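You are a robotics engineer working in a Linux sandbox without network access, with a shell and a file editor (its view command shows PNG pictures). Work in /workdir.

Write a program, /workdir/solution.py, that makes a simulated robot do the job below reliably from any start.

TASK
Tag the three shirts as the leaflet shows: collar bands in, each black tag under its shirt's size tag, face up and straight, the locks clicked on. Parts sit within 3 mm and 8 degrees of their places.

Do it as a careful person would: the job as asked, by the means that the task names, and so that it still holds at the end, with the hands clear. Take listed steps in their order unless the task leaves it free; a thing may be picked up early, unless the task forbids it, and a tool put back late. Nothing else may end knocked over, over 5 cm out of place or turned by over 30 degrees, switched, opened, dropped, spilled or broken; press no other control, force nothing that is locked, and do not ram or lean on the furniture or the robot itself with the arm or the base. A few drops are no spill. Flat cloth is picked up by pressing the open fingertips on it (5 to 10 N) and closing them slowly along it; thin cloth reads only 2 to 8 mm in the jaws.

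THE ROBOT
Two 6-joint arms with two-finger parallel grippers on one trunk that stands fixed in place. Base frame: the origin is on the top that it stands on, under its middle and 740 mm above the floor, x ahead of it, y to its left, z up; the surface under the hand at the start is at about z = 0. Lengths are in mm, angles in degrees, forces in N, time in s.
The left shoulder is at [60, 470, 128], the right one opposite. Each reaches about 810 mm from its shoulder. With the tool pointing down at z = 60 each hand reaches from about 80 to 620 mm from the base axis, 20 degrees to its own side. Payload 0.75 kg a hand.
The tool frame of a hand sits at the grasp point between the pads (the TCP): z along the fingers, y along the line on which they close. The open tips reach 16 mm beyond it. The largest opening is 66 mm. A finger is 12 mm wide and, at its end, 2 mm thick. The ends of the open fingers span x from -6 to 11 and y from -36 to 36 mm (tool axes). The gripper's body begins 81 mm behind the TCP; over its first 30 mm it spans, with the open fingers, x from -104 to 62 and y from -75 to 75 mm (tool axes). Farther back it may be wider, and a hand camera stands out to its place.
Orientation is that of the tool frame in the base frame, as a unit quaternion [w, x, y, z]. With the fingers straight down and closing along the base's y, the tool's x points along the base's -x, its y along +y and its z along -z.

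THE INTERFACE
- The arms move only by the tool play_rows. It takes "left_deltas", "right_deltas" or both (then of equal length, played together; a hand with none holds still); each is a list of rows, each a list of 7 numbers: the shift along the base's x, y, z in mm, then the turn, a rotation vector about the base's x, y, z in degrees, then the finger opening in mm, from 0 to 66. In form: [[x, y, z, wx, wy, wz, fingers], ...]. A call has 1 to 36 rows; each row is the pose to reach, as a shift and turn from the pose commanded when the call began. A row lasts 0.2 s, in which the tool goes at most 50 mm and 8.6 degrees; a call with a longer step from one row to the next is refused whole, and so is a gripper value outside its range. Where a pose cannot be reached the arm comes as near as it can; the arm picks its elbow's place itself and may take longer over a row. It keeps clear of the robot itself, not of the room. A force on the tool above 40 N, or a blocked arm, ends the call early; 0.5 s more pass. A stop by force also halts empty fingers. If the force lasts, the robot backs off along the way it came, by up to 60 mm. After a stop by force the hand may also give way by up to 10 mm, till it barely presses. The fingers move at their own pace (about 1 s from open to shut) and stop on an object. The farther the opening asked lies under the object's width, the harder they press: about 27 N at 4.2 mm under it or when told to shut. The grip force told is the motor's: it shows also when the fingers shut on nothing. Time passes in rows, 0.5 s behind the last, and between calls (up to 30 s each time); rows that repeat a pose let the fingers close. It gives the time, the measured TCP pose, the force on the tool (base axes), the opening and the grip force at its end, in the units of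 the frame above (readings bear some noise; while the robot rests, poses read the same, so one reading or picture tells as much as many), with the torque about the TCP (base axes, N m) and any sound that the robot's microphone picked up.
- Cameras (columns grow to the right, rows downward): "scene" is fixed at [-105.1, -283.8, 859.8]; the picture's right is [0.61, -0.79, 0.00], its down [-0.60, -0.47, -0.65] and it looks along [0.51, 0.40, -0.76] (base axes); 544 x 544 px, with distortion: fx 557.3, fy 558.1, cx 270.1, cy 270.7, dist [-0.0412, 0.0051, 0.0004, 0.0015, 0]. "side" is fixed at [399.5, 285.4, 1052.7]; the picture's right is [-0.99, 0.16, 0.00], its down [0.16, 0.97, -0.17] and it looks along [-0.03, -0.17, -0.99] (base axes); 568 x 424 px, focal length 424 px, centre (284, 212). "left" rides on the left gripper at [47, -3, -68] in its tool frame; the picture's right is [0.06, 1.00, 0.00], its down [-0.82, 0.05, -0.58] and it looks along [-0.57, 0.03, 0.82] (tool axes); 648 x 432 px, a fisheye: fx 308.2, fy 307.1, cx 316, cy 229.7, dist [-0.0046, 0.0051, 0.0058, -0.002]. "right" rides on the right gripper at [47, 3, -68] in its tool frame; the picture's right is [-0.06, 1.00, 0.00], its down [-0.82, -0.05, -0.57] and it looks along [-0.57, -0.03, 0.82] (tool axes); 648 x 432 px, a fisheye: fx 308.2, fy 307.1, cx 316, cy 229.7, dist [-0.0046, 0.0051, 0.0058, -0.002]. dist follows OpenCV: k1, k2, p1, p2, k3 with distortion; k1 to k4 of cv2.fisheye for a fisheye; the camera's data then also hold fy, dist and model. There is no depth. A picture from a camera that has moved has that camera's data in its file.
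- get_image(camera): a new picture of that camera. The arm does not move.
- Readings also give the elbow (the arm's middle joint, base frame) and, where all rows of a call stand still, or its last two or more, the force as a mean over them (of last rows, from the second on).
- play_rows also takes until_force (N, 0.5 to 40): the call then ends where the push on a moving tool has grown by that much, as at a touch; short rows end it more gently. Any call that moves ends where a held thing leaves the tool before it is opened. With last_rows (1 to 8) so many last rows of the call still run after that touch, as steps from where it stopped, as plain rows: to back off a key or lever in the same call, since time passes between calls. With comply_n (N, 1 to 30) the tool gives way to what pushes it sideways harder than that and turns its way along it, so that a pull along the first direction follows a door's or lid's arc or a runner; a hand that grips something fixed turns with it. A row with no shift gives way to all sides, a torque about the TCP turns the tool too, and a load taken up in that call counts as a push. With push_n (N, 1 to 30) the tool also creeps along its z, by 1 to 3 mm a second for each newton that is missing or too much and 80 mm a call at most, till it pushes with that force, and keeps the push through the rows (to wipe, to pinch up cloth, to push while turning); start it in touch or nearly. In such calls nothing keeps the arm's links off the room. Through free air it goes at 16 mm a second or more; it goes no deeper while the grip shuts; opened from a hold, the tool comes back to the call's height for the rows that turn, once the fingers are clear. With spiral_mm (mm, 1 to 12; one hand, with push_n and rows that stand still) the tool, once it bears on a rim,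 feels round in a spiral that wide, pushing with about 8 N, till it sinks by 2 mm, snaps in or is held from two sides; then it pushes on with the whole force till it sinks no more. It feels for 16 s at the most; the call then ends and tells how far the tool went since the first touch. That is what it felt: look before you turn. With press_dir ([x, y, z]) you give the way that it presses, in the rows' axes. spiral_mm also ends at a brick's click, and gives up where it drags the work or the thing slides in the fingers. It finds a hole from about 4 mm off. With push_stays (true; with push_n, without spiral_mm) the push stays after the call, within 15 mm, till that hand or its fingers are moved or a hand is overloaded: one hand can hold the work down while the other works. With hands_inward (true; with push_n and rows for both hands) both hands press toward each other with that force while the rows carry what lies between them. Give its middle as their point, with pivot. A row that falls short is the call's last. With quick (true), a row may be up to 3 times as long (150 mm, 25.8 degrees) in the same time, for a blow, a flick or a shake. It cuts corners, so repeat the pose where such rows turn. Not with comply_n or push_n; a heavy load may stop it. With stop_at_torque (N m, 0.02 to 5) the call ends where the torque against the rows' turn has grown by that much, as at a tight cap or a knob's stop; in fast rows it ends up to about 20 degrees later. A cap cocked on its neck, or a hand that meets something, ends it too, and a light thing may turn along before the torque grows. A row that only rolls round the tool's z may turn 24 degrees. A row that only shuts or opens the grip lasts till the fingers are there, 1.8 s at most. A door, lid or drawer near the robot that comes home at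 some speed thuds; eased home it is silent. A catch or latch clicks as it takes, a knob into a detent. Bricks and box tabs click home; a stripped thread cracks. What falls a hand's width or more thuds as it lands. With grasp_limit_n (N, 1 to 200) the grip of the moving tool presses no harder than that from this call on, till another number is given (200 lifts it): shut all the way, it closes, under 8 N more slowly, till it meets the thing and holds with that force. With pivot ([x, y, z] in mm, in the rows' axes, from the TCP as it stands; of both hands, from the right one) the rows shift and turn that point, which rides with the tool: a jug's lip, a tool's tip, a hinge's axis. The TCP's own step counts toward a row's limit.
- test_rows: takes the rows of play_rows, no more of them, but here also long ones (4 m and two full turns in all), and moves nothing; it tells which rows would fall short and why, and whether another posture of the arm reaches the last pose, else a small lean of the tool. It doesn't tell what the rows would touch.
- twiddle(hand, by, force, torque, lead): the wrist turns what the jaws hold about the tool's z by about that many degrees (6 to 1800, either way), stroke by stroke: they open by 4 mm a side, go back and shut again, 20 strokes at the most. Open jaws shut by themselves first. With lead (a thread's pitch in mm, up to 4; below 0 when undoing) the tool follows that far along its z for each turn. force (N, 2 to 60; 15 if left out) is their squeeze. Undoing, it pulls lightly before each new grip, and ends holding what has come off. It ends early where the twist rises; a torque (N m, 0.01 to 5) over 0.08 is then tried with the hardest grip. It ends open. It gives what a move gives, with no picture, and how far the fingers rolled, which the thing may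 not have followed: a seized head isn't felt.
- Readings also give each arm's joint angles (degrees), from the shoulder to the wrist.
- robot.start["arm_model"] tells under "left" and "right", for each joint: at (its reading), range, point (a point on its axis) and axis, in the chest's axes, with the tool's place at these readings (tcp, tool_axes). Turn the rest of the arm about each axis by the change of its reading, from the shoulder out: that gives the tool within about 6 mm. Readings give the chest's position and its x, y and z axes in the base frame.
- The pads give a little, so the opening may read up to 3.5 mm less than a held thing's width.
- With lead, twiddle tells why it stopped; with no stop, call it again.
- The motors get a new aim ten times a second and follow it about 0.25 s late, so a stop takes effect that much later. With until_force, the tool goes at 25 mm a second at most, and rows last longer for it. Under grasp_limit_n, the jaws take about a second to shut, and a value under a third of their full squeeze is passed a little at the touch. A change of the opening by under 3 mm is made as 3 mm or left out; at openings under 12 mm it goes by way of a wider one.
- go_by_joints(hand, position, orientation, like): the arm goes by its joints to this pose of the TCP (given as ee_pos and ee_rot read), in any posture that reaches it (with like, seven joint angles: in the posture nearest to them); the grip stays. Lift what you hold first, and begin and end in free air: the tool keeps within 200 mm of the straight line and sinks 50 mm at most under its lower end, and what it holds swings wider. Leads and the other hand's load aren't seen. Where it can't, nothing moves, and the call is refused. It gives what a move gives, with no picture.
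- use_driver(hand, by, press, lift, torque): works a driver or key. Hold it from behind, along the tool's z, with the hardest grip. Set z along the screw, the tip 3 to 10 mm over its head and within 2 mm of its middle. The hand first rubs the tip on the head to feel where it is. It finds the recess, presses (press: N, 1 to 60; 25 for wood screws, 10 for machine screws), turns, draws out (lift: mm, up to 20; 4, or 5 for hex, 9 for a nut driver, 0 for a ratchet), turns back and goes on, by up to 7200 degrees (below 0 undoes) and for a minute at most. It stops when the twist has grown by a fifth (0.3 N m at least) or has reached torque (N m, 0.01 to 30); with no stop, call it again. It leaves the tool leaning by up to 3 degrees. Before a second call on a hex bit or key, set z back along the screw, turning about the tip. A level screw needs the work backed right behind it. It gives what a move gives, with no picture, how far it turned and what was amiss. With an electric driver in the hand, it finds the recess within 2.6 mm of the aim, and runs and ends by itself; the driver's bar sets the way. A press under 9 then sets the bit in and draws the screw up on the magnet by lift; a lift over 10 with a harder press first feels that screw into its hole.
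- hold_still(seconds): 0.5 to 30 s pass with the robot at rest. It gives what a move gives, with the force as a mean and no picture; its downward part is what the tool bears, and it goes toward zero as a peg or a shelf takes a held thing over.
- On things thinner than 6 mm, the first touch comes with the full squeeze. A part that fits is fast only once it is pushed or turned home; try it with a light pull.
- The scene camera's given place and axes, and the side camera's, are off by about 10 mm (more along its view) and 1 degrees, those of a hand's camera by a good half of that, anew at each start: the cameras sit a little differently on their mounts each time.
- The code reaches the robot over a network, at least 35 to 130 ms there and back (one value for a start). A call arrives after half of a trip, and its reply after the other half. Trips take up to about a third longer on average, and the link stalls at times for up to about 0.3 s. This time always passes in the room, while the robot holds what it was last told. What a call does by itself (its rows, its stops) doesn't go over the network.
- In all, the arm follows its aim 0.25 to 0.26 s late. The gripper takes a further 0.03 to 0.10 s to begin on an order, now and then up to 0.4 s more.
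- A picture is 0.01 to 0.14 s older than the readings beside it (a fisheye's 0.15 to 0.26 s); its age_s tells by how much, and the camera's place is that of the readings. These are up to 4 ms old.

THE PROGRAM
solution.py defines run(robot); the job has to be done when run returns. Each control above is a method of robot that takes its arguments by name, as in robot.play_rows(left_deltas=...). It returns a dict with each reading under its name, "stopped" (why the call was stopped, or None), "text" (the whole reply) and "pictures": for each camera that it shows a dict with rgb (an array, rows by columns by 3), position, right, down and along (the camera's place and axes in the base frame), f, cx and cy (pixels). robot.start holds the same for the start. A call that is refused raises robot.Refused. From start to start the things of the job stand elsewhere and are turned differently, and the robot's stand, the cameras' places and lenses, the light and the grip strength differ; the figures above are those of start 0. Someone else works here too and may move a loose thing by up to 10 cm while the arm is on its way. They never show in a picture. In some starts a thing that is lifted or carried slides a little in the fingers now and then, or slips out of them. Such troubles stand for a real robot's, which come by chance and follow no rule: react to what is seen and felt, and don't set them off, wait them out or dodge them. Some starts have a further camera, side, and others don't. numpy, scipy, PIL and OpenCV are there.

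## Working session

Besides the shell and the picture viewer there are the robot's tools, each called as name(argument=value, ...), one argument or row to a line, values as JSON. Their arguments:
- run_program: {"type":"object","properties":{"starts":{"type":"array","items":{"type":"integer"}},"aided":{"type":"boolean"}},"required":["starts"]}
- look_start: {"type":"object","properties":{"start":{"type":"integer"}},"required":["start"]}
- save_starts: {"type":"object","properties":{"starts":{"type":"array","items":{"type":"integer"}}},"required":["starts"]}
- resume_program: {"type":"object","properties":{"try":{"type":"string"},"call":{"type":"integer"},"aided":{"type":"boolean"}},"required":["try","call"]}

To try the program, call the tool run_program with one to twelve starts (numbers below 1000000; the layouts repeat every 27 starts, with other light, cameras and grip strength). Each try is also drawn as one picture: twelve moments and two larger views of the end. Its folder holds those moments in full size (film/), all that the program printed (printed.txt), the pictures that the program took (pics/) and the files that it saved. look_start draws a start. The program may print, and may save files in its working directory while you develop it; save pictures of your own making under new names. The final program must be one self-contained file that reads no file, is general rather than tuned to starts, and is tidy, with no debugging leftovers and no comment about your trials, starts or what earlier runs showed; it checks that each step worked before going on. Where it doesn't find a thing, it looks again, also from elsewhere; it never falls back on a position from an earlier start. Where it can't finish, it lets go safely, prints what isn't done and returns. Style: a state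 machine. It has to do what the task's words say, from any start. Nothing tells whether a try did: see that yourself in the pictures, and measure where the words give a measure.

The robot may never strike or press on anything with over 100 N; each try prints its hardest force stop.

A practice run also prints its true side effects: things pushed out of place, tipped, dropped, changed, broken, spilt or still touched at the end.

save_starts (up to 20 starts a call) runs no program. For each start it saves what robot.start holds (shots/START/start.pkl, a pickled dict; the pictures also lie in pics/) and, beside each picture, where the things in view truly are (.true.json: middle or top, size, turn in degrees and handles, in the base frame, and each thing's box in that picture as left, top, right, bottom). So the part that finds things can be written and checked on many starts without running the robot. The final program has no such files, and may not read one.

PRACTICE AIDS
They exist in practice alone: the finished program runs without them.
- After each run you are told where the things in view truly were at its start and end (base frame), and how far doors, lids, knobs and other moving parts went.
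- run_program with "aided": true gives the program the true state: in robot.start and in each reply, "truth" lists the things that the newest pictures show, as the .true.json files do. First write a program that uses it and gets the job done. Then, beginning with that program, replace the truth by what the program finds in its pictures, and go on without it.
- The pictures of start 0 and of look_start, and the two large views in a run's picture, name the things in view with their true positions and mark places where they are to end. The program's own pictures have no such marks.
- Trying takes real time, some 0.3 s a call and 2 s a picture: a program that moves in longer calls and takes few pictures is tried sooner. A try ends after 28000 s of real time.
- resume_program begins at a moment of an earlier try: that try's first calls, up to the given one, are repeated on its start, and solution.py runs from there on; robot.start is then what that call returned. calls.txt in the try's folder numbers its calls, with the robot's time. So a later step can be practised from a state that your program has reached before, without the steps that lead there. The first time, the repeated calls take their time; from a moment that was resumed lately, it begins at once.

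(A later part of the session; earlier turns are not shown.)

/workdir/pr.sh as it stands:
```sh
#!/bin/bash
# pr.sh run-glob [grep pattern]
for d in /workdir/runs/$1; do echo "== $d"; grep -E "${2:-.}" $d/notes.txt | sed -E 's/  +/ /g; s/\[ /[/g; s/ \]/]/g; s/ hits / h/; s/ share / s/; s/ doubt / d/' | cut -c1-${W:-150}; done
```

```bash
cd /workdir && cp final_b.py solution.py; W=190 ./pr.sh '057*' ' try |spot black'
```

```text
== /workdir/runs/057_start207
c30 v25 try 15 0 363 [529.5 17.9 14.4 -0.8 0.3 0.] h78 s0.95 d1.98/0.65 True [529.8 18.1 14.2 -0.8 0.3 -0.] hits 78 share 0.95 doubt 3.27/0.96
c30 v25 try 15 4 358 [528.4 12.6 15.3 -6.1 -0. 0.4] h49 s0.60 d2.13/0.77 True [530.5 17.8 13.9 -1.6 0.1 -0.2] hits 79 share 0.96 doubt 3.32/0.98
c30 v25 try 15 5 347 [513.4 17.8 15.1 -1.1 0.1 0.1] h42 s0.55 d2.46/0.96 False [516.2 13.7 22.2 -3.5 -4.1 2.1] hits 65 share 0.82 doubt 3.37/1.06
c30 v25 try 15 6 366 [527.4 29.7 15.1 9. -0.2 -0.3] h36 s0.44 d2.36/0.90 False [529.7 18.4 14.2 -0.2 0.5 -0.1] hits 77 share 0.94 doubt 3.29/0.98
c30 v25 try 15 13 386 [550.5 17.9 14.3 -0.7 -0. 0.] h46 s0.56 d2.29/0.91 False [548.9 23.6 3.7 3. 7.7 -1.8] hits 69 share 0.84 doubt 4.24/1.18
c30 v25 try 16 0 316 [529.5 18.2 13.7 -1. 0.5 -0.1] h68 s0.83 d1.74/0.73 True [514.6 20.5 22.4 -1.6 2.5 0.2] hits 69 share 0.84 doubt 1.83/1.02
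c30 v25 try 16 3 317 [526.8 30.4 15.1 10.4 -0. -0.2] h27 s0.33 d2.36/0.93 False [515.2 21. 22.1 -0.8 2.4 0.2] hits 67 share 0.82 doubt 2.02/1.04
c30 v25 try 16 6 344 [551.9 19.4 15.9 0.3 -1.7 0.1] h52 s0.63 d2.13/0.87 False [541.1 17.5 8.5 -2.1 7.5 0.1] hits 53 share 0.65 doubt 3.97/1.17
c30 v25 try 16 11 328 [530.3 18. 13.4 -4.7 0.3 0.5] h53 s0.65 d2.39/0.81 True [515.5 20.5 21.9 -1.6 2.4 0.2] hits 69 share 0.84 doubt 1.93/1.02
c30 v25 try 17 0 204 [532.2 16.8 14.4 -1.4 0.3 0.1] h82 s1.00 d0.78/0.65 True [532.2 16.8 14.4 -1.4 0.3 0.1] hits 82 share 1.00 doubt 0.94/0.86
c30 v25 try 17 3 209 [532.2 20.8 14.1 2. -0.1 -0.4] h41 s0.50 d1.33/0.85 True [532.2 16.9 14.4 -1.3 0.3 0.1] hits 82 share 1.00 doubt 0.93/0.86
c30 v25 try 17 9 188 [511.8 17.3 14.4 -1.5 0.2 -0.1] h52 s0.63 d0.91/0.85 True [520.7 16.9 15.4 -1.5 -0.1 0.9] hits 48 share 0.59 doubt 1.56/1.72
c30 v25 try 18 10 249 [524. 17.3 14.5 -1.4 0.1 0.3] h33 s0.67 d1.98/0.87 True [526.5 16.2 15.3 -1.2 0.5 0.7] hits 42 share 0.89 doubt 5.21/1.24
c30 v25 try 19 0 351 [530.3 17.5 13.5 -1.1 0.3 -0.3] h77 s0.94 d1.98/0.67 True [531.1 17.3 13. -1.1 0.3 -0.4] hits 77 share 0.94 doubt 2.58/0.91
c30 v25 try 19 8 345 [525.8 30.6 15.3 10.1 0.1 -0.] h28 s0.34 d2.55/0.87 True [524.8 25.6 16.5 6.1 0.8 -2.6] hits 36 share 0.44 doubt 4.58/1.25
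c30 v25 try 19 12 374 [552.1 17.3 15. -0.9 -1.3 -0.2] h60 s0.73 d2.33/0.86 False [546.3 15.3 6.7 -2.6 6.1 0.9] hits 67 share 0.82 doubt 3.11/1.10
c30 v25 try 19 13 352 [528.7 13.5 14.4 -5.5 0.3 0.5] h50 s0.61 d2.40/0.80 True [531.4 16.9 12.9 -1.6 0.3 -0.2] hits 78 share 0.95 doubt 2.54/0.94
c30 v25 try 20 0 342 [533.7 181.5 14.4 -1.1 0.3 -0.] h78 s0.95 d1.78/0.75 True [534.2 181.4 14. -1.2 0.3 0.1] hits 78 share 0.95 doubt 2.43/1.08
c30 v25 try 20 1 354 [535.6 344.7 14.9 -1. 0.3 0.2] h79 s0.96 d1.96/0.67 True [535.3 344.6 15.1 -1. 0.3 0.4] hits 79 share 0.96 doubt 3.18/1.00
c30 v25 try 20 3 359 [535.7 351.6 14.6 4.6 0.2 -0.3] h44 s0.54 d2.25/0.85 True [536.1 345.3 14.5 -0.4 0.4 0.1] hits 77 share 0.94 doubt 3.11/1.01
c30 v25 try 20 6 338 [532. 194.9 14.8 10.7 0. -0.2] h26 s0.32 d2.23/0.92 False [533.9 181.9 14.2 -0.4 0.3 -0.2] hits 78 share 0.95 doubt 2.59/1.09
c30 v25 try 20 11 363 [553.3 181.1 14.7 -1. -0.3 0.1] h61 s0.74 d1.99/0.88 True [547.3 179.5 6.9 -2.7 7.7 0.7] hits 69 share 0.84 doubt 2.97/1.23
c30 v25 try 20 15 344 [532.3 172.4 14.5 -9.9 -0. 0.3] h35 s0.43 d2.27/0.93 False [534.4 180.9 13.8 -1.7 0.3 0.3] hits 77 share 0.94 doubt 2.38/1.08
c30 v25 try 21 0 204 [532. 181. 16.1 -1.6 -1.1 0.4] h72 s0.88 d0.86/0.67 True [534.2 181.4 14.6 -1.1 0.4 0.] hits 82 share 1.00 doubt 0.97/0.82
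c30 v25 try 21 3 225 [552.7 180.8 15.7 -1.4 -0.9 -0.] h49 s0.60 d1.05/0.86 True [551.1 180.3 18.3 -1.5 -1.4 2.1] hits 51 share 0.62 doubt 1.55/1.27
c30 v25 try 21 4 207 [530.4 190.8 15.3 7.8 -0.3 0.1] h22 s0.27 d1.23/0.85 False [534.2 181.5 14.6 -0.9 0.5 0.] hits 82 share 1.00 doubt 0.97/0.82
c30 v25 try 21 6 212 [530.1 212.4 14.6 11.8 0.1 0.1] h24 s0.29 d1.32/0.81 False [524.8 207.2 20.1 7.6 2.5 1.] hits 29 share 0.35 doubt 1.88/1.11
c30 v25 try 22 0 202 [535.9 345.9 16.1 -1.4 -1.2 0.2] h72 s0.88 d0.87/0.74 True [528.2 346.5 23.1 -1.2 3.5 -0.4] hits 67 share 0.82 doubt 0.87/0.90
c30 v25 try 22 2 204 [534.5 359.1 14.4 11.2 0.2 0.] h21 s0.26 d1.31/0.86 False [532.6 354.4 19.3 5.2 2.1 -3.4] hits 32 share 0.39 doubt 1.61/1.44
c30 v25 try 22 4 200 [531.7 326.9 14.4 -1.3 -0.2 0.] h25 s0.30 d1.33/0.88 False [528.2 327.8 21.9 -1.5 -1.8 0.3] hits 40 share 0.49 doubt 1.60/1.29
c30 v25 try 22 12 248 [528.3 181.1 13.6 -2.1 0.6 0.3] h51 s0.80 d1.47/0.71 True [529.5 177.9 9.6 -3.1 2.1 1.7] hits 51 share 0.73 doubt 2.47/1.09
c30 v25 try 23 5 329 [534.3 184.9 14.8 -1.2 0. -0.3] h60 s0.91 d2.24/0.76 True [531.4 189.4 18.2 -0.2 -0.8 -0.9] hits 63 share 0.97 doubt 3.07/0.87
c30 v25 try 23 7 204 [535.7 347.3 14.7 -1.1 -0. -0.] h51 s0.91 d1.54/0.81 True [535.5 347.8 15.6 -0.9 -0.3 -0.3] hits 51 share 0.96 doubt 4.23/1.77
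c30 v25 try 23 10 217 [535.4 330.1 14. -1.7 0.2 -0.] h26 s0.38 d1.79/0.93 False [537. 329.2 9.6 -1. 0.6 -1.4] hits 41 share 0.58 doubt 2.40/1.30
c30 v25 try 23 12 345 [561.7 184.3 14.5 0. -0.5 0.1] h48 s0.59 d2.13/0.78 False [559.7 184.1 17.1 -1. -0.1 4.6] hits 53 share 0.66 doubt 3.25/0.99
c30 v25 try 23 14 306 [532.5 213.1 14.4 9.7 -0.2 -0.1] h26 s0.36 d2.01/0.81 False [533.4 202.7 14.9 11.2 1.7 -1.4] hits 19 share 0.28 doubt 4.05/1.30
c30 v25 try 23 15 196 [533.7 359.6 14.7 10.9 -0.1 0.1] h14 s0.24 d1.76/0.96 False [534.7 350.8 20.3 0.7 -2.2 -1.8] hits 50 share 0.94 doubt 4.45/1.82
c30 v25 try 24 5 396 [534.3 179.7 13.4 -4. 0.7 -0.1] h52 s0.98 d2.02/0.71 True [533.7 176.4 9.8 -6.2 3.4 0.1] hits 50 share 0.83 doubt 4.65/1.44
c30 v25 try 24 7 386 [526.1 182.9 14.5 -0.9 -0.4 0.] h44 s0.70 d2.08/0.84 True [526.4 183.4 15.1 -0.5 -1. -0.] hits 45 share 0.71 doubt 5.08/1.32
c30 v25 try 25 0 342 [537.1 356.4 14.9 -11.2 0. 0.3] h31 s0.41 d2.12/0.94 False [538.5 359.4 14.1 -10.3 0.1 2.] hits 32 share 0.43 doubt 4.69/2.15
c30 v25 try 25 8 349 [536.9 345.4 14.1 -2. 0.1 -0.1] h59 s0.94 d2.02/0.74 True [536.5 345.6 14.4 -1.9 0.1 -0.2] hits 57 share 0.90 doubt 4.15/1.16
c30 v25 spot black tag h82 s1.00 d0.78/0.65 [532.2 16.8 14.4 -1.4 0.3 0.1]
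c30 v25 spot black tag h72 s0.88 d0.86/0.67 [532. 181. 16.1 -1.6 -1.1 0.4]
c30 v25 spot black tag h72 s0.88 d0.87/0.74 [535.9 345.9 16.1 -1.4 -1.2 0.2]
== /workdir/runs/057_start302
c30 v25 try 16 2 350 [547.9 29. 14. -0.8 0.3 0.2] h58 s0.83 d2.49/0.79 True [552.8 29.2 16.4 -0.1 -3.9 -0.6] hits 54 share 0.76 doubt 3.86/1.19
c30 v25 try 16 7 362 [560.1 28.7 13.7 -1. 0.8 -0.1] h48 s0.66 d2.54/0.86 True [556.8 29. 14.3 0.2 -4.3 -0.6] hits 56 share 0.77 doubt 3.57/1.23
c30 v25 try 17 0 235 [549.1 28. 14.3 -0.9 0.5 -0.1] h82 s1.00 d0.99/0.64 True [549.3 28. 14.1 -0.9 0.5 -0.2] hits 82 share 1.00 doubt 1.17/0.83
c30 v25 try 17 2 252 [564.9 27.7 15. -0.9 -0.3 0.] h49 s0.60 d1.33/0.80 True [562.2 27.3 16.8 -1.3 -1.8 0.5] hits 53 share 0.65 doubt 1.67/1.24
c30 v25 try 17 5 238 [545.9 37.9 14.8 10.1 -0.2 -0.2] h22 s0.27 d1.83/0.94 False [549.3 28.2 14.1 -0.6 0.5 -0.3] hits 82 share 1.00 doubt 1.18/0.83
c30 v25 try 17 10 239 [539.4 57.3 15.2 10.1 -0.2 -0.1] h24 s0.30 d1.68/0.94 False [538.4 56. 19.7 9.5 1.4 0.8] hits 32 share 0.40 doubt 2.02/1.32
c30 v25 try 17 14 218 [529.5 28.1 14.7 -1.1 0.1 -0.] h49 s0.60 d1.68/0.89 False [534.9 28. 15.1 -0.7 1.2 0.9] hits 54 share 0.66 doubt 1.69/1.36
c30 v25 try 18 0 283 [550. 28.1 14.3 -1. 0.5 -0.] h76 s0.99 d1.38/0.46 True [550. 28.2 14.2 -0.9 0.5 -0.] hits 76 share 0.99 doubt 1.90/0.60
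c30 v25 try 18 2 274 [547.7 18.1 14.6 -10.1 0.3 0.2] h37 s0.47 d1.98/0.66 False [550.6 28.3 13.9 -1.8 0.2 -0.1] hits 76 share 0.99 doubt 1.97/0.61
c30 v25 try 18 3 292 [548.3 38.1 14.5 9.9 -0.2 -0.] h25 s0.32 d2.02/0.77 False [549.4 28.1 14.6 0. 0.9 0.] hits 76 share 0.99 doubt 1.94/0.62
c30 v25 try 18 4 303 [545.3 56.9 14.3 12. 0.2 0.3] h30 s0.37 d1.83/0.71 False [544.3 53.9 15.7 10. 0.2 1.7] hits 36 share 0.44 doubt 2.63/0.77
c30 v25 try 18 7 267 [536.4 19.1 15.1 -11.2 -0.2 0.] h28 s0.34 d2.01/0.84 False [538.9 18.6 22. -4.2 -1.7 1.9] hits 71 share 0.92 doubt 2.39/0.68
c30 v25 try 18 14 279 [536.4 35.3 15. 10.8 -0.1 0.1] h25 s0.30 d2.05/0.79 False [537.3 32.6 11.4 5.9 5.3 0.1] hits 48 share 0.59 doubt 4.21/1.07
c30 v25 try 19 0 374 [546.7 27.4 13.5 -1.2 0.5 -0.4] h71 s0.87 d2.11/0.74 True [550.1 27.9 16.4 -0.4 -3.1 -0.9] hits 71 share 0.87 doubt 2.68/1.05
c30 v25 try 19 1 356 [527.3 33.2 14.7 -1.5 0.6 0.1] h41 s0.50 d2.92/0.79 False [512.6 33.9 29.4 -1.1 -2.8 0.5] hits 70 share 0.85 doubt 2.59/1.07
c30 v25 try 19 2 385 [556. 27.7 14. -0.7 -0.3 -0.3] h63 s0.77 d2.21/0.82 True [551.9 28. 15.6 -0.2 -3.2 -0.6] hits 74 share 0.90 doubt 2.71/1.10
c30 v25 try 19 13 372 [544.3 38.6 15.1 9. -0.1 -0.3] h33 s0.40 d2.67/0.89 True [541.7 36.6 20.8 6.6 -2.1 -2.5] hits 47 share 0.57 doubt 4.34/1.17
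c30 v25 try 20 0 363 [553.4 191.6 14.6 -1. 0.1 -0.1] h77 s0.94 d1.84/0.76 True [553.8 191.6 14.4 -1. 0.1 -0.1] hits 77 share 0.94 doubt 2.50/1.11
c30 v25 try 20 1 385 [555.2 355.8 14.3 -0.7 -0.1 -0.1] h73 s0.95 d2.13/0.68 True [555.3 355.8 14.2 -0.7 -0.2 -0.3] hits 73 share 0.95 doubt 3.69/1.04
c30 v25 try 20 6 384 [573.2 191.3 14.4 -0.8 -0. -0.2] h56 s0.68 d2.08/0.83 True [568. 190.2 7. -2. 7.4 0.7] hits 67 share 0.82 doubt 3.09/1.26
c30 v25 try 20 9 362 [551.8 203.7 14.9 10. -0.1 -0.3] h28 s0.34 d2.35/0.92 False [554.4 191.8 14. -0.5 -0. -0.2] hits 78 share 0.95 doubt 2.66/1.12
c30 v25 try 20 12 345 [528.7 191.8 14.1 -1.4 0.1 0.] h49 s0.60 d2.15/0.96 False [542.5 192.5 20.4 -0.3 -5.8 -0.7] hits 71 share 0.87 doubt 2.56/1.28
c30 v25 try 21 0 325 [554.1 355.3 13.2 -1.1 0.3 0.3] h77 s0.94 d1.59/0.49 True [554.9 356.3 12.5 -1.3 0.2 0.2] hits 76 share 0.93 doubt 2.17/0.58
c30 v25 try 21 1 234 [551.2 192.1 13.7 -0.8 0.5 0.2] h76 s0.99 d1.06/0.65 True [551.3 192.1 13.6 -0.8 0.6 0.3] hits 76 share 0.99 doubt 1.34/0.87
c30 v25 try 21 7 313 [551.2 347.3 15.4 -7.8 -0.3 0.4] h41 s0.50 d2.15/0.65 True [555.4 356. 12.2 -2.7 -0.2 0.3] hits 78 share 0.95 doubt 2.17/0.64
c30 v25 try 21 8 245 [549. 29.1 13.7 -1. 0.3 -0.3] h65 s0.98 d1.22/0.64 True [549.2 29. 13.4 -1. 0.3 -0.3] hits 65 share 0.98 doubt 1.69/0.91
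c30 v25 try 21 11 314 [545.2 353.4 15.1 -1.4 -0.2 0.7] h52 s0.63 d1.99/0.61 True [541.8 344.5 21.7 -3.8 -1.7 2.] hits 72 share 0.88 doubt 2.34/0.62
c30 v25 try 22 0 227 [554.3 357.9 15.1 -4. 0.4 0.5] h55 s0.67 d1.54/0.79 True [545.9 357.9 21.9 -1.2 2.9 -0.5] hits 69 share 0.84 doubt 1.13/0.95
c30 v25 try 22 2 228 [553. 367. 14.2 9. 0.1 -0.1] h19 s0.23 d1.64/0.97 False [545. 358.5 22.7 -0.5 3.1 -0.7] hits 73 share 0.89 doubt 1.09/0.90
c30 v25 try 22 4 366 [543.2 33.6 15.3 0.5 -0.6 -0.1] h40 s0.51 d2.34/0.64 True [542.2 35.7 18.2 1.6 -1.6 2.9] hits 43 share 0.58 doubt 4.52/1.17
c30 v25 try 22 7 343 [540.1 61.9 14.7 11.2 -0.1 0.2] h20 s0.26 d2.66/0.86 False [541. 62.6 15.4 10.4 0.1 -0.8] hits 25 share 0.37 doubt 4.48/1.18
c30 v25 try 22 13 209 [536.5 357.9 14.7 -5.4 0.3 -0.1] h23 s0.28 d1.57/0.94 False [538.8 358. 26.8 -1.1 -0.6 -0.1] hits 72 share 0.88 doubt 0.98/0.96
c30 v25 try 23 0 334 [549.4 200. 14. -1.3 0.1 -0.5] h59 s0.77 d2.05/0.73 True [548.1 205.1 18.3 -0.6 -0.6 -1.4] hits 67 share 0.93 doubt 3.36/0.84
c30 v25 try 23 1 322 [549.8 209.1 15.3 8.1 -0.4 0.] h24 s0.35 d2.61/0.86 True [551. 206.5 18.7 6.7 -5.3 -1.1] hits 54 share 0.81 doubt 5.28/1.19
c30 v25 try 23 2 345 [550. 186.8 14.6 -12.6 -0.3 0.2] h35 s0.46 d1.98/0.74 False [549.5 194.5 9.8 -5.3 3. -0.3] hits 57 share 0.70 doubt 3.78/1.18
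c30 v25 try 23 4 212 [552. 362.4 14.3 -0.5 -0.2 -0.4] h40 s0.85 d1.57/0.88 True [551.7 363.2 16. -0.1 -1. -1.2] hits 41 share 0.87 doubt 3.51/1.67
c30 v25 try 23 10 356 [546.5 172.5 14.5 -10.5 -0.1 0.1] h31 s0.38 d2.04/0.79 False [552.5 174.5 9.9 -12.8 -3. -2.2] hits 29 share 0.37 doubt 4.03/1.27
c30 v25 try 23 12 208 [551.4 378.9 14.7 13.1 0. -0.1] h17 s0.31 d1.74/0.94 False [551.2 365.9 20.3 1.8 -3.2 -2.2] hits 42 share 0.89 doubt 4.85/1.91
c30 v25 try 25 0 344 [545. 361. 14.7 -1.2 0.1 -0.] h53 s0.73 d1.79/0.88 True [545.1 361.3 15.2 -1. -0.3 -0.1] hits 55 share 0.75 doubt 3.64/1.50
c30 v25 try 25 2 340 [542.4 372.8 14.4 11.2 -0. 0.] h18 s0.26 d1.89/0.93 False [544. 365.5 21.9 2.3 -4.3 -1.9] hits 53 share 0.87 doubt 3.98/1.47
c30 v25 try 25 4 333 [529.5 359. 14.3 -6.6 0.2 -0.] h31 s0.38 d2.17/0.93 True [534.3 359.2 11.6 -6.2 8. -1.2] hits 54 share 0.66 doubt 4.62/1.53
c30 v25 try 25 5 357 [555.6 360.6 14.3 -1.2 0.2 -0.] h55 s1.00 d1.84/0.86 True [555.5 360.3 13.5 -1.5 0.8 0.1] hits 57 share 0.95 doubt 3.74/1.59
c30 v25 try 25 6 333 [542.2 387.4 14.6 9.3 -0.1 -0.1] h19 s0.28 d1.80/0.90 False [544.3 385.2 17.1 7. -1.4 -1.8] hits 29 share 0.47 doubt 5.05/2.35
c30 v25 try 25 9 352 [555.7 361.7 15.2 -0.2 -0.4 -0.1] h53 s1.00 d1.83/0.90 True [555. 363.7 19.1 1. -2.7 -1.1] hits 51 share 1.00 doubt 4.53/2.00
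c30 v25 try 25 12 328 [527.3 367.7 14.3 11. -0. -0.1] h25 s0.34 d1.83/0.87 True [519.9 363.3 16.3 5.1 -6.2 -0.7] hits 46 share 0.63 doubt 3.74/1.59
c30 v25 try 25 13 358 [546.2 333.7 14.8 -10.9 -0.2 0.] h35 s0.53 d2.19/0.88 False [544.5 336.2 16. -9.2 -0.9 2.] hits 28 share 0.43 doubt 5.10/2.19
c30 v25 try 25 14 349 [539.7 346.4 14.1 -13.9 0. 0.] h15 s0.19 d2.28/0.98 False [543.5 356. 5.4 -5. 7.1 1.9] hits 65 share 0.79 doubt 3.65/1.25
c30 v25 spot black tag h82 s1.00 d0.99/0.64 [549.1 28. 14.3 -0.9 0.5 -0.1]
c30 v25 spot black tag h76 s0.99 d1.06/0.65 [551.2 192.1 13.7 -0.8 0.5 0.2]
```

```bash
cd /workdir && cmp final_b.py solution.py && echo same && wc -l solution.py && cat r056.txt | head -30 && cat meas.py
```

```text
same
1640 solution.py
293 | 273 63 -92 | 347 -154 -93 365 273 -92 355 59 -93 | 281 276 -93 273 63 -92 263 -151 -93 | 288 275 -92 280 62 -92 267 -151 -92 | 319 274 310 61 301 -152
294 | 295 24 -92 | 371 -193 -91 384 234 -92 378 20 -92 | 301 236 -92 294 23 -92 288 -190 -92 | 307 236 -92 302 23 -92 292 -189 -92 | 338 235 332 22 325 -191
295 | 285 82 -90 | 368 -132 -91 369 293 -90 369 80 -91 | 286 294 -90 286 83 -91 283 -131 -91 | 291 295 -90 293 82 -91 287 -130 -90 | 324 295 322 82 321 -131
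296 | 288 69 -86 | 371 74 -86 354 287 -86 387 -138 -86 | 272 281 -86 287 70 -86 304 -143 -86 | 278 281 -86 295 70 -86 307 -144 -86 | 309 284 325 71 341 -141
297 | 294 43 -92 | 368 -173 -93 386 251 -93 376 39 -92 | 302 255 -93 293 44 -92 284 -170 -93 | 309 254 -93 301 42 -93 288 -171 -92 | 340 254 331 41 322 -172
298 | 310 56 -90 | 395 267 -91 392 -158 -90 394 54 -91 | 311 268 -91 310 55 -91 307 -157 -91 | 318 269 -90 317 55 -91 312 -157 -91 | 348 269 347 56 345 -157
299 | 260 54 -95 | 323 -165 -95 362 259 -95 343 46 -96 | 279 267 -95 260 54 -95 241 -157 -95 | 285 266 -95 267 53 -95 244 -159 -95 | 316 263 297 51 278 -161
300 | 260 43 -85 | 326 261 -86 360 -163 -86 342 49 -86 | 242 255 -85 259 43 -86 277 -168 -86 | 249 256 -85 267 44 -86 280 -170 -85 | 280 258 297 46 314 -166
301 | 291 43 -93 | 374 38 -94 385 251 -93 363 -175 -94 | 302 255 -93 290 42 -93 280 -170 -94 | 308 256 -93 299 42 -93 283 -169 -93 | 339 253 328 41 317 -172
302 | 280 66 -96 | 341 -155 -97 384 270 -95 363 58 -97 | 257 -146 -96 301 278 -97 280 66 -96 | 307 277 -97 288 65 -96 263 -146 -96 | 339 274 317 62 295 -150
303 | 287 75 -87 | 370 79 -88 383 -132 -87 358 292 -87 | 274 288 -87 286 76 -87 298 -138 -87 | 280 288 -87 295 75 -87 302 -139 -86 | 311 290 324 77 336 -136
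304 | 267 82 -95 | 369 287 -96 332 -137 -95 350 74 -93 | 284 295 -95 267 82 -95 248 -131 -95 | 290 294 -95 274 81 -95 253 -130 -95 | 322 291 304 79 286 -133
import sys, math, numpy as np
# per line: start | board x y yaw | 3 bands | 3 black | six four eight | 3 locks (x y)
for line in open(sys.argv[1]):
    if not line.strip(): continue
    s,b,bands,blacks,sizes,locks=[np.array(p.split(),float) for p in line.split('|')]
    bands,blacks,sizes,locks=bands.reshape(3,3),blacks.reshape(3,3),sizes.reshape(3,3),locks.reshape(3,2)
    locks=locks[np.argsort(-locks[:,1])]; d=locks[0]-locks[2]
    yaw=np.clip(math.degrees(math.atan2(d[1],d[0]))-180,b[2]-.5,b[2]+.5)   # the board's turn is told to a whole degree only
    a=math.radians(yaw+90); ex,ey=np.array([math.cos(a),math.sin(a)]),np.array([-math.sin(a),math.cos(a)])
    out=[]
    for name,arr,ahead in (('band',bands,[82.7]*3),('black',blacks,[0]*3),('size',sizes,[6,8,4]),('lock',locks,[37]*3)):
        if name!='size': arr=arr[np.argsort(-arr[:,1])]
        e=[np.linalg.norm(p[:2]-(b[:2]+ex*h+ey*y)) for p,h,y in zip(arr,ahead,(212.5,0,-212.5))]
        out.append(f'{name} {max(e):.1f} mm'+(f' {np.abs(arr[:,2]-yaw).max():.1f} deg' if arr.shape[1]>2 else ''))
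    print(int(s[0]),' | '.join(out))
```

```bash
cd /workdir && sed -n 1,400p solution.py
```

```text
"""Tags three folded shirts: collar bands, black tags, size tags and locks, in the leaflet's order.

Everything is found with the hand cameras, by fitting outlines of known size to the edges in their
pictures. Poses are 4x4 matrices in the base frame (mm). A hand's pose is that of the point between
its fingertips, with x away from its camera, y along the jaws and z up the fingers.
"""
import collections
import contextlib
import itertools
import math

import cv2
import numpy as np
from scipy.optimize import least_squares, linear_sum_assignment


# ---------------------------------------------------------------- geometry

def turn(vector):
    """Rotation matrix of a rotation vector in radians."""
    return cv2.Rodrigues(np.asarray(vector, float))[0]


def turn_vector(rotation):
    return cv2.Rodrigues(np.ascontiguousarray(rotation))[0].ravel()


def about_y(angle):
    return turn([0, angle, 0])


def about_z(angle):
    return turn([0, 0, angle])


def rigid(position, rotation):
    pose = np.eye(4)
    pose[:3, :3], pose[:3, 3] = rotation, position
    return pose


def place(x=0.0, y=0.0, z=0.0, yaw=0.0, lean=0.0):
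    """A pose turned by yaw, whose downward axis leans forward by lean (degrees)."""
    return rigid([x, y, z], about_z(math.radians(yaw)) @ about_y(-math.radians(lean)))


def shifted(pose, x=0.0, y=0.0, z=0.0):
    return rigid(pose[:3, 3] + [x, y, z], pose[:3, :3])


def at_height(pose, z):
    return shifted(pose, z=z - pose[2, 3])


def variations(xs=(0,), ys=(0,), zs=(0,), rolls=(0,), leans=(0,), yaws=(0,)):
    """Every combination of these shifts (mm) and turns (degrees), as poses."""
    turns = [turn(np.radians([roll, -lean, yaw])) for roll, lean, yaw in itertools.product(rolls, leans, yaws)]
    return np.array([rigid(shift, rotation) for shift in itertools.product(xs, ys, zs) for rotation in turns])


def inverse(pose):
    return rigid(-pose[:3, :3].T @ pose[:3, 3], pose[:3, :3].T)


def carry(pose, points):
    return np.asarray(points, float) @ pose[:3, :3].T + pose[:3, 3]


def yaw_of(pose):
    return math.degrees(math.atan2(-pose[0, 1], pose[1, 1]))


def tilt_of(pose):
    return math.degrees(math.acos(min(1.0, pose[2, 2])))


def levelled(pose):
    return place(*pose[:3, 3], yaw_of(pose))


def wrap(angle, period=360.0):
    return (angle + period / 2) % period - period / 2


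def apart(a, b):
    """Horizontal distance between two poses."""
    return float(np.linalg.norm(a[:2, 3] - b[:2, 3]))


def unit(vectors):
    return vectors / (np.linalg.norm(vectors, axis=-1, keepdims=True) + 1e-12)


def nearest_rotation(matrix):
    u, _, v = np.linalg.svd(matrix)
    return u @ v


def from_quaternion(quaternion):
    w, *axis = quaternion
    return turn(unit(np.array(axis, float)) * 2 * math.atan2(np.linalg.norm(axis), w))


def to_quaternion(rotation):
    vector = turn_vector(rotation)
    half = np.linalg.norm(vector) / 2
    return [math.cos(half), *(unit(vector) * math.sin(half)).tolist()]


class Setback(Exception):
    """A step did not work out; the state machine decides what to try next."""


# ---------------------------------------------------------------- the arms

SHOULDER = {"left": np.array([60.0, 470.0, 128.0]), "right": np.array([60.0, -470.0, 128.0])}
UPPER_ARM, FOREARM, WRIST_TO_TCP = np.array([59.55, 0.0, 300.05]), 300.0, 199.75
TIP_IN_TOOL = rigid([5.0, 0.0, 16.0], np.diag([-1.0, 1.0, -1.0]))
JOINT_LOW = np.radians([-170, -100, 28, -170, 15, -170])
JOINT_HIGH = np.radians([170, 67, 172, 170, 122, 170])
SAG = np.radians([[0, -0.51, -0.27, 0, 0, 0], [0, -1.81, -0.45, 0, 0, 0]])  # arm drawn in, arm stretched out
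FRICTION = np.radians([[0.16, 0.67, 0.46, 0.13, 0.19, 0.14], [0.16, 1.43, 0.24, 0.13, 0.19, 0.14]])
COMPLIANCE = np.radians([0.2, 0.24, 0.12, 0.3, 0.15, 0.0])  # per N m
LEAST_STEP = np.radians([0.04, 0.05, 0.05, 0.08, 0.08, 0.15])
DOWNWARD = np.array([0, 1, 0.5, 0, 0, 0])  # the way the joints turn as the hand sinks
OPEN, FULL_SQUEEZE, REST_ROWS, CRUISE = 66.0, 200.0, 3, 62.0


def forward(side, joints):
    """The tool pose at these joint angles."""
    upper = about_z(joints[0]) @ about_y(joints[1])
    lower = upper @ about_y(joints[2])
    tool = lower @ about_z(joints[3]) @ about_y(joints[4]) @ about_z(joints[5])
    return rigid(SHOULDER[side] + upper @ UPPER_ARM + lower[:, 2] * FOREARM + tool[:, 2] * WRIST_TO_TCP, tool)


def joints_for(side, tool):
    """Joint angles for a tool pose, elbow up; beyond its reach the arm comes out straight."""
    wrist = tool[:3, 3] - WRIST_TO_TCP * tool[:3, 2] - SHOULDER[side]
    upper, offset = np.linalg.norm(UPPER_ARM), math.atan2(UPPER_ARM[0], UPPER_ARM[2])
    bend = math.acos(np.clip((wrist @ wrist - upper ** 2 - FOREARM ** 2) / (2 * upper * FOREARM), -1, 1))
    waist = math.atan2(wrist[1], wrist[0])
    shoulder = (math.atan2(math.hypot(wrist[0], wrist[1]), wrist[2]) - offset
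                - math.atan2(FOREARM * math.sin(bend), upper + FOREARM * math.cos(bend)))
    rest = (about_z(waist) @ about_y(shoulder + bend + offset)).T @ tool[:3, :3]
    return np.array([waist, shoulder, bend + offset, math.atan2(rest[1, 2], rest[0, 2]),
                     math.acos(np.clip(rest[2, 2], -1, 1)), math.atan2(rest[2, 1], -rest[2, 0])])


class Hand:
    """One arm with its gripper and camera. It learns its joints' friction and its readings' errors."""

    def __init__(self, robot, side):
        self.robot, self.side = robot, side
        self.read(robot.start)
        self.aim = self.tool.copy()
        self.opening, self.squeeze, self.heard, self.anchored = OPEN, FULL_SQUEEZE, "", False
        self.trim = np.zeros((2, 6))
        self.offsets = np.zeros(6)
        self.cleared = {}
        self.mount = inverse(self.pose) @ camera_pose(robot.start["pictures"][side])

    def read(self, reply):
        side = self.side
        self.tool = rigid(reply[side + "_ee_pos"], from_quaternion(reply[side + "_ee_rot"]))
        self.joints = joints_for(side, self.tool)
        self.gap = reply[side + "_finger_gap"]
        self.force = np.array(reply[side + "_contact_force"], float)
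        self.reply = reply

    def pose_at(self, joints):
        return forward(self.side, joints + self.offsets) @ TIP_IN_TOOL

    @property
    def pose(self):
        return self.pose_at(self.joints)

    @property
    def clicked(self):
        """Whether a catch was heard to take, and not to come undone again."""
        return self.heard.rfind("snap") > self.heard.rfind("pop")

    def solve(self, pose):
        return joints_for(self.side, pose @ inverse(TIP_IN_TOOL)) - self.offsets

    def leeway(self, pose):
        """How many degrees the tightest joint has left at this pose."""
        joints = self.solve(pose)
        return math.degrees(min(*(joints - JOINT_LOW), *(JOINT_HIGH - joints)))

    def is_clear(self, pose):
        """Whether the hand keeps off the arm's own foot at this pose, with some room to spare."""
        inward = SHOULDER[self.side][:2] - pose[:2, 3]
        if not 105 < np.linalg.norm(inward) < 200:
            return np.linalg.norm(inward) > 105
        key = pose.round(1).tobytes()
        if key not in self.cleared:
            nearer = shifted(pose, *3 * unit(inward))
            rows = self.rows([self.solve(shifted(nearer, z=100)), self.solve(nearer)])
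            self.cleared[key] = "fall short" not in self.robot.test_rows(**rows)["text"]
        return self.cleared[key]

    def reaches(self, pose, leeway):
        """Whether the hand can come down to this pose with so many degrees left in every joint."""
        return self.leeway(pose) > leeway and self.leeway(shifted(pose, z=35)) > leeway and self.is_clear(pose)

    def rows(self, path):
        aims = [forward(self.side, joints) for joints in path]
        rows = [[*(aim[:3, 3] - self.aim[:3, 3]), *np.degrees(turn_vector(aim[:3, :3] @ self.aim[:3, :3].T)), self.opening]
                for aim in aims]
        return {self.side + "_deltas": np.array(rows).tolist()}

    def play(self, path, **options):
        """Commands the joint angles in path, one row each, with more rows between those that lie far apart."""
        rows = []
        for a, b in zip([joints_for(self.side, self.aim), *path], path):
            step = inverse(forward(self.side, a)) @ forward(self.side, b)
            count = math.ceil(max(np.linalg.norm(step[:3, 3]) / 45, np.linalg.norm(turn_vector(step[:3, :3])) / 0.135, 1))
            rows += [a + (b - a) * k / count for k in range(1, count + 1)]
        for batch in (rows[first:first + 30] for first in range(0, len(rows), 30)):
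            self.read(self.robot.play_rows(**self.rows(batch), **options))
            self.heard += self.reply.get("heard") or ""
            if self.reply["stopped"]:
                self.aim, self.anchored = self.tool.copy(), False
                raise Setback(f"the {self.side} arm was stopped: {self.reply['stopped']}")
            self.aim = forward(self.side, batch[-1])

    def anchor(self, rise):
        """Rises by an absolute command, so that the commanded pose is known exactly."""
        aim = self.within_reach(shifted(self.pose, z=rise))
        aim = forward(self.side, np.clip(self.solve(aim), JOINT_LOW, JOINT_HIGH))
        self.read(self.robot.go_by_joints(hand=self.side, position=aim[:3, 3].tolist(), orientation=to_quaternion(aim[:3, :3]),
                                          like=self.reply[self.side + "_joint angles"]))
        self.aim, self.anchored = aim, True

    def withdraw(self):
        """Rises out of whatever the fingers are among, also after a stop."""
        if not self.anchored:
            self.play([self.solve(self.within_reach(shifted(self.pose, z=rise))) for rise in (4, 8, 14, 20, 26, 26)])
            self.anchor(15)
        if self.pose[2, 3] < CRUISE + 10:
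            self.move(self.within_reach(at_height(self.pose, CRUISE + 15)), 10)

    def lead(self, joints, heading):
        """How far the commands must lie ahead of these joint angles, for weight and for friction."""
        tool = forward(self.side, joints)
        wrist = tool[:3, 3] - WRIST_TO_TCP * tool[:3, 2] - SHOULDER[self.side]
        stretch = (math.hypot(wrist[0], wrist[1]) - 200) / 400
        blend = np.array([1 - stretch, stretch])
        return blend @ SAG + self.trim[0] + heading * (blend @ FRICTION + self.trim[1])

    def follow(self, waypoints, touching=False, push=0.0):
        """Goes through joint angles, leading each joint by its friction, eases off, and learns from where it ends.

        push: how hard the fingertips press down on the way (N).
        """
        path, last, heading = [], self.joints, DOWNWARD * (push > 0)
        for joints in waypoints:
            moving = np.abs(joints - last) > LEAST_STEP
            heading = np.where(moving, np.sign(joints - last), heading)
            path = path or [last + self.lead(last, 0.7 * heading)]
            last = np.where(moving, joints, last)
            path.append(last + self.lead(last, heading))
        path = [joints + push * self.loading() for joints in path]
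        self.play(path + path[-1:] * REST_ROWS + [last + self.lead(last, 0)] * REST_ROWS)
        if np.linalg.norm(self.tool[:3, 3] - forward(self.side, last)[:3, 3]) > 25:
            self.anchored = False
            raise Setback(f"the {self.side} arm did not get where it was sent")
        if not touching:
            miss = np.clip(last - self.joints, -0.008, 0.008) * (heading != 0)
            self.trim = 0.95 * self.trim + np.array([0.2 * miss, 0.1 * miss * heading])

    def move(self, goal, step=35.0, touching=False, push=0.0):
        """A direct move that bends round the shoulder, in rows of about step mm."""
        if self.leeway(goal) < -4:
            raise Setback(f"the {self.side} arm cannot reach {np.round(goal[:3, 3])}")
        start, shoulder = self.pose, SHOULDER[self.side]
        ends = np.array([(math.atan2(y, x), math.hypot(x, y), z) for x, y, z in (start[:3, 3] - shoulder, goal[:3, 3] - shoulder)])
        sweep, yaw = np.degrees(self.solve(goal) - self.joints), wrap(yaw_of(goal) - yaw_of(start))
        yaw += 360 * round((sweep[0] - sweep[5] - yaw) / 360)
        rest = turn_vector(start[:3, :3].T @ about_z(-math.radians(yaw)) @ goal[:3, :3])
        count = math.ceil(max(np.linalg.norm((goal - start)[:3, 3]) / step, math.hypot(yaw, np.degrees(np.linalg.norm(rest))) / 7, 1))
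        poses = []
        for share in np.arange(1, count + 1) / count:
            bearing, radius, z = ends[0] + share * (ends[1] - ends[0])
            poses.append(rigid(shoulder + about_z(bearing) @ [radius, 0, z],
                               about_z(math.radians(yaw * share)) @ start[:3, :3] @ turn(rest * share)))
        self.follow([np.clip(self.solve(pose), JOINT_LOW - 0.07, JOINT_HIGH + 0.07) for pose in poses], touching, push)

    def slopes(self):
        """How far the fingertips move for each joint, in mm per radian."""
        return np.array([(self.pose_at(self.joints + 1e-3 * axis) - self.pose)[:3, 3] for axis in np.eye(6)]).T * 1e3

    def loading(self):
        """How far the commands must lie ahead of the joints for each newton that the fingertips press down."""
        return -COMPLIANCE * self.slopes()[2] / 1000

    def nudge(self, shift):
        """A turn of joints that shifts the fingertips a little: by the wrist, which sticks least, and for height the shoulder."""
        used, change = [3, 4, 1][:len(shift)], np.zeros(6)
        change[used] = np.linalg.solve(self.slopes()[:len(shift), used], shift)
        return change

    def settle(self, goal, within=1.0, step=8.0):
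        """Moves, and corrects until the readings put the fingertips within so many mm of the goal."""
        self.move(goal, step)
        gain = 1.0
        for _ in range(5):
            before, miss = self.pose, (goal - self.pose)[:3, 3]
            level = abs(miss[2]) < 1.5 * within
            if level and np.linalg.norm(miss[:2]) < within:
                return
            self.follow([self.joints + gain * self.nudge(miss[:2] if level else miss)])
            gain = gain + 0.5 if np.linalg.norm((self.pose - before)[:3, 3]) < 0.35 else 1.0

    def bear_down(self, spot, forces, done):
        """Presses straight down with one force after the other until done(), rubbing round the spot in small circles."""
        joints, loading = self.joints, self.loading()
        circle = [self.nudge(radius * about_z(k * math.pi / 4)[:2, 0]) for k, radius in enumerate([0] + [1.5] * 9 + [0, 0])]
        for force in forces:
            if done():
                break
            joints = joints + 0.6 * self.nudge((spot - self.pose)[:2, 3])
            loaded = joints + self.lead(joints, DOWNWARD) + loading * force
            self.play([loaded + aside for aside in circle])
        self.follow([self.joints])
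        return done()

    def lower(self, depth):
        """Sinks slowly onto something, by the shoulder and the wrist alone."""
        change = self.nudge([0, 0, -depth])
        self.follow([self.joints + change * share for share in np.linspace(0, 1, math.ceil(depth / 1.5) + 1)[1:]], touching=True)

    def travel(self, goal, hanging=0.0):
        """Goes up until clear of everything on the table, with what hangs below the fingers; across; down to the goal."""
        height = CRUISE + hanging
        if apart(self.pose, goal) > 30:
            if self.pose[2, 3] < height - 5:
                self.move(self.within_reach(at_height(self.pose, height)), 15)
            if goal[2, 3] < height - 5:
                self.move(self.within_reach(at_height(goal, height)))
        self.move(goal, 35 if goal[2, 3] >= height - 5 else 15)

    def within_reach(self, pose):
        """This pose, drawn toward the shoulder if it lies too far out."""
        inward = 4 * unit(SHOULDER[self.side][:2] - pose[:2, 3])
        while self.solve(pose)[2] < JOINT_LOW[2] and apart(pose, place(*SHOULDER[self.side])) > 200:
            pose = shifted(pose, *inward)
        return pose

    def grip(self, opening, squeeze=FULL_SQUEEZE):
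        if (opening, squeeze) != (self.opening, self.squeeze):
            self.opening, self.squeeze = opening, squeeze
            self.play([joints_for(self.side, self.aim)] * 3, grasp_limit_n=squeeze)

    def release(self):
        """Lets go and rises; the fingers open only a little at first, so that they wedge nowhere."""
        self.grip(min(OPEN, max(self.gap + 8, 12.0)))
        self.withdraw()
        self.grip(OPEN)

    def picture(self):
        return dict(self.robot.get_image(camera=self.side)["pictures"][self.side], joints=self.joints, gap=self.gap)

    def view(self, picture):
        pose = self.pose_at(picture["joints"])
        return View(picture, pose @ self.mount, pose, picture["gap"])

    def look(self):
        return self.view(self.picture())


# ---------------------------------------------------------------- pictures
HUES = {6: (0.62, 0.20, 0.18), 4: (0.48, 0.39, 0.13), 8: (0.23, 0.48, 0.29), "kraft": (0.42, 0.34, 0.24),
        "blue": (0.23, 0.33, 0.44), "grey": (0.33, 0.34, 0.33)}  # the sizes' colours and others, as shares of red, green, blue


def camera_pose(picture):
    axes = np.array([picture["right"], picture["down"], picture["along"]], float).T
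    return rigid(picture["position"], nearest_rotation(axes))


def sample(image, pixels):
    pixels = pixels.astype(np.float32)
    return cv2.remap(image, pixels[..., 0], pixels[..., 1], cv2.INTER_LINEAR, borderMode=cv2.BORDER_CONSTANT)


class View:
    """A hand camera's picture with its lens, its pose and a mask of what the fingers leave free."""

    def __init__(self, picture, pose, hand=None, gap=OPEN):
        self.image = np.asarray(picture["rgb"], np.float32)
        self.pose, self.hand, self.joints = pose, hand, picture.get("joints")
        self.focal = np.array([picture["f"], picture.get("fy", picture["f"])], float)
        self.centre = np.array([picture["cx"], picture["cy"]], float)
        self.lens = np.array(picture["dist"], float)
        rows, columns = np.indices(self.image.shape[:2])
        self.free = (np.hypot(columns - self.centre[0], rows - self.centre[1]) < 322).astype(np.float32)
        if hand is not None:
            for side in (1, -1):
```

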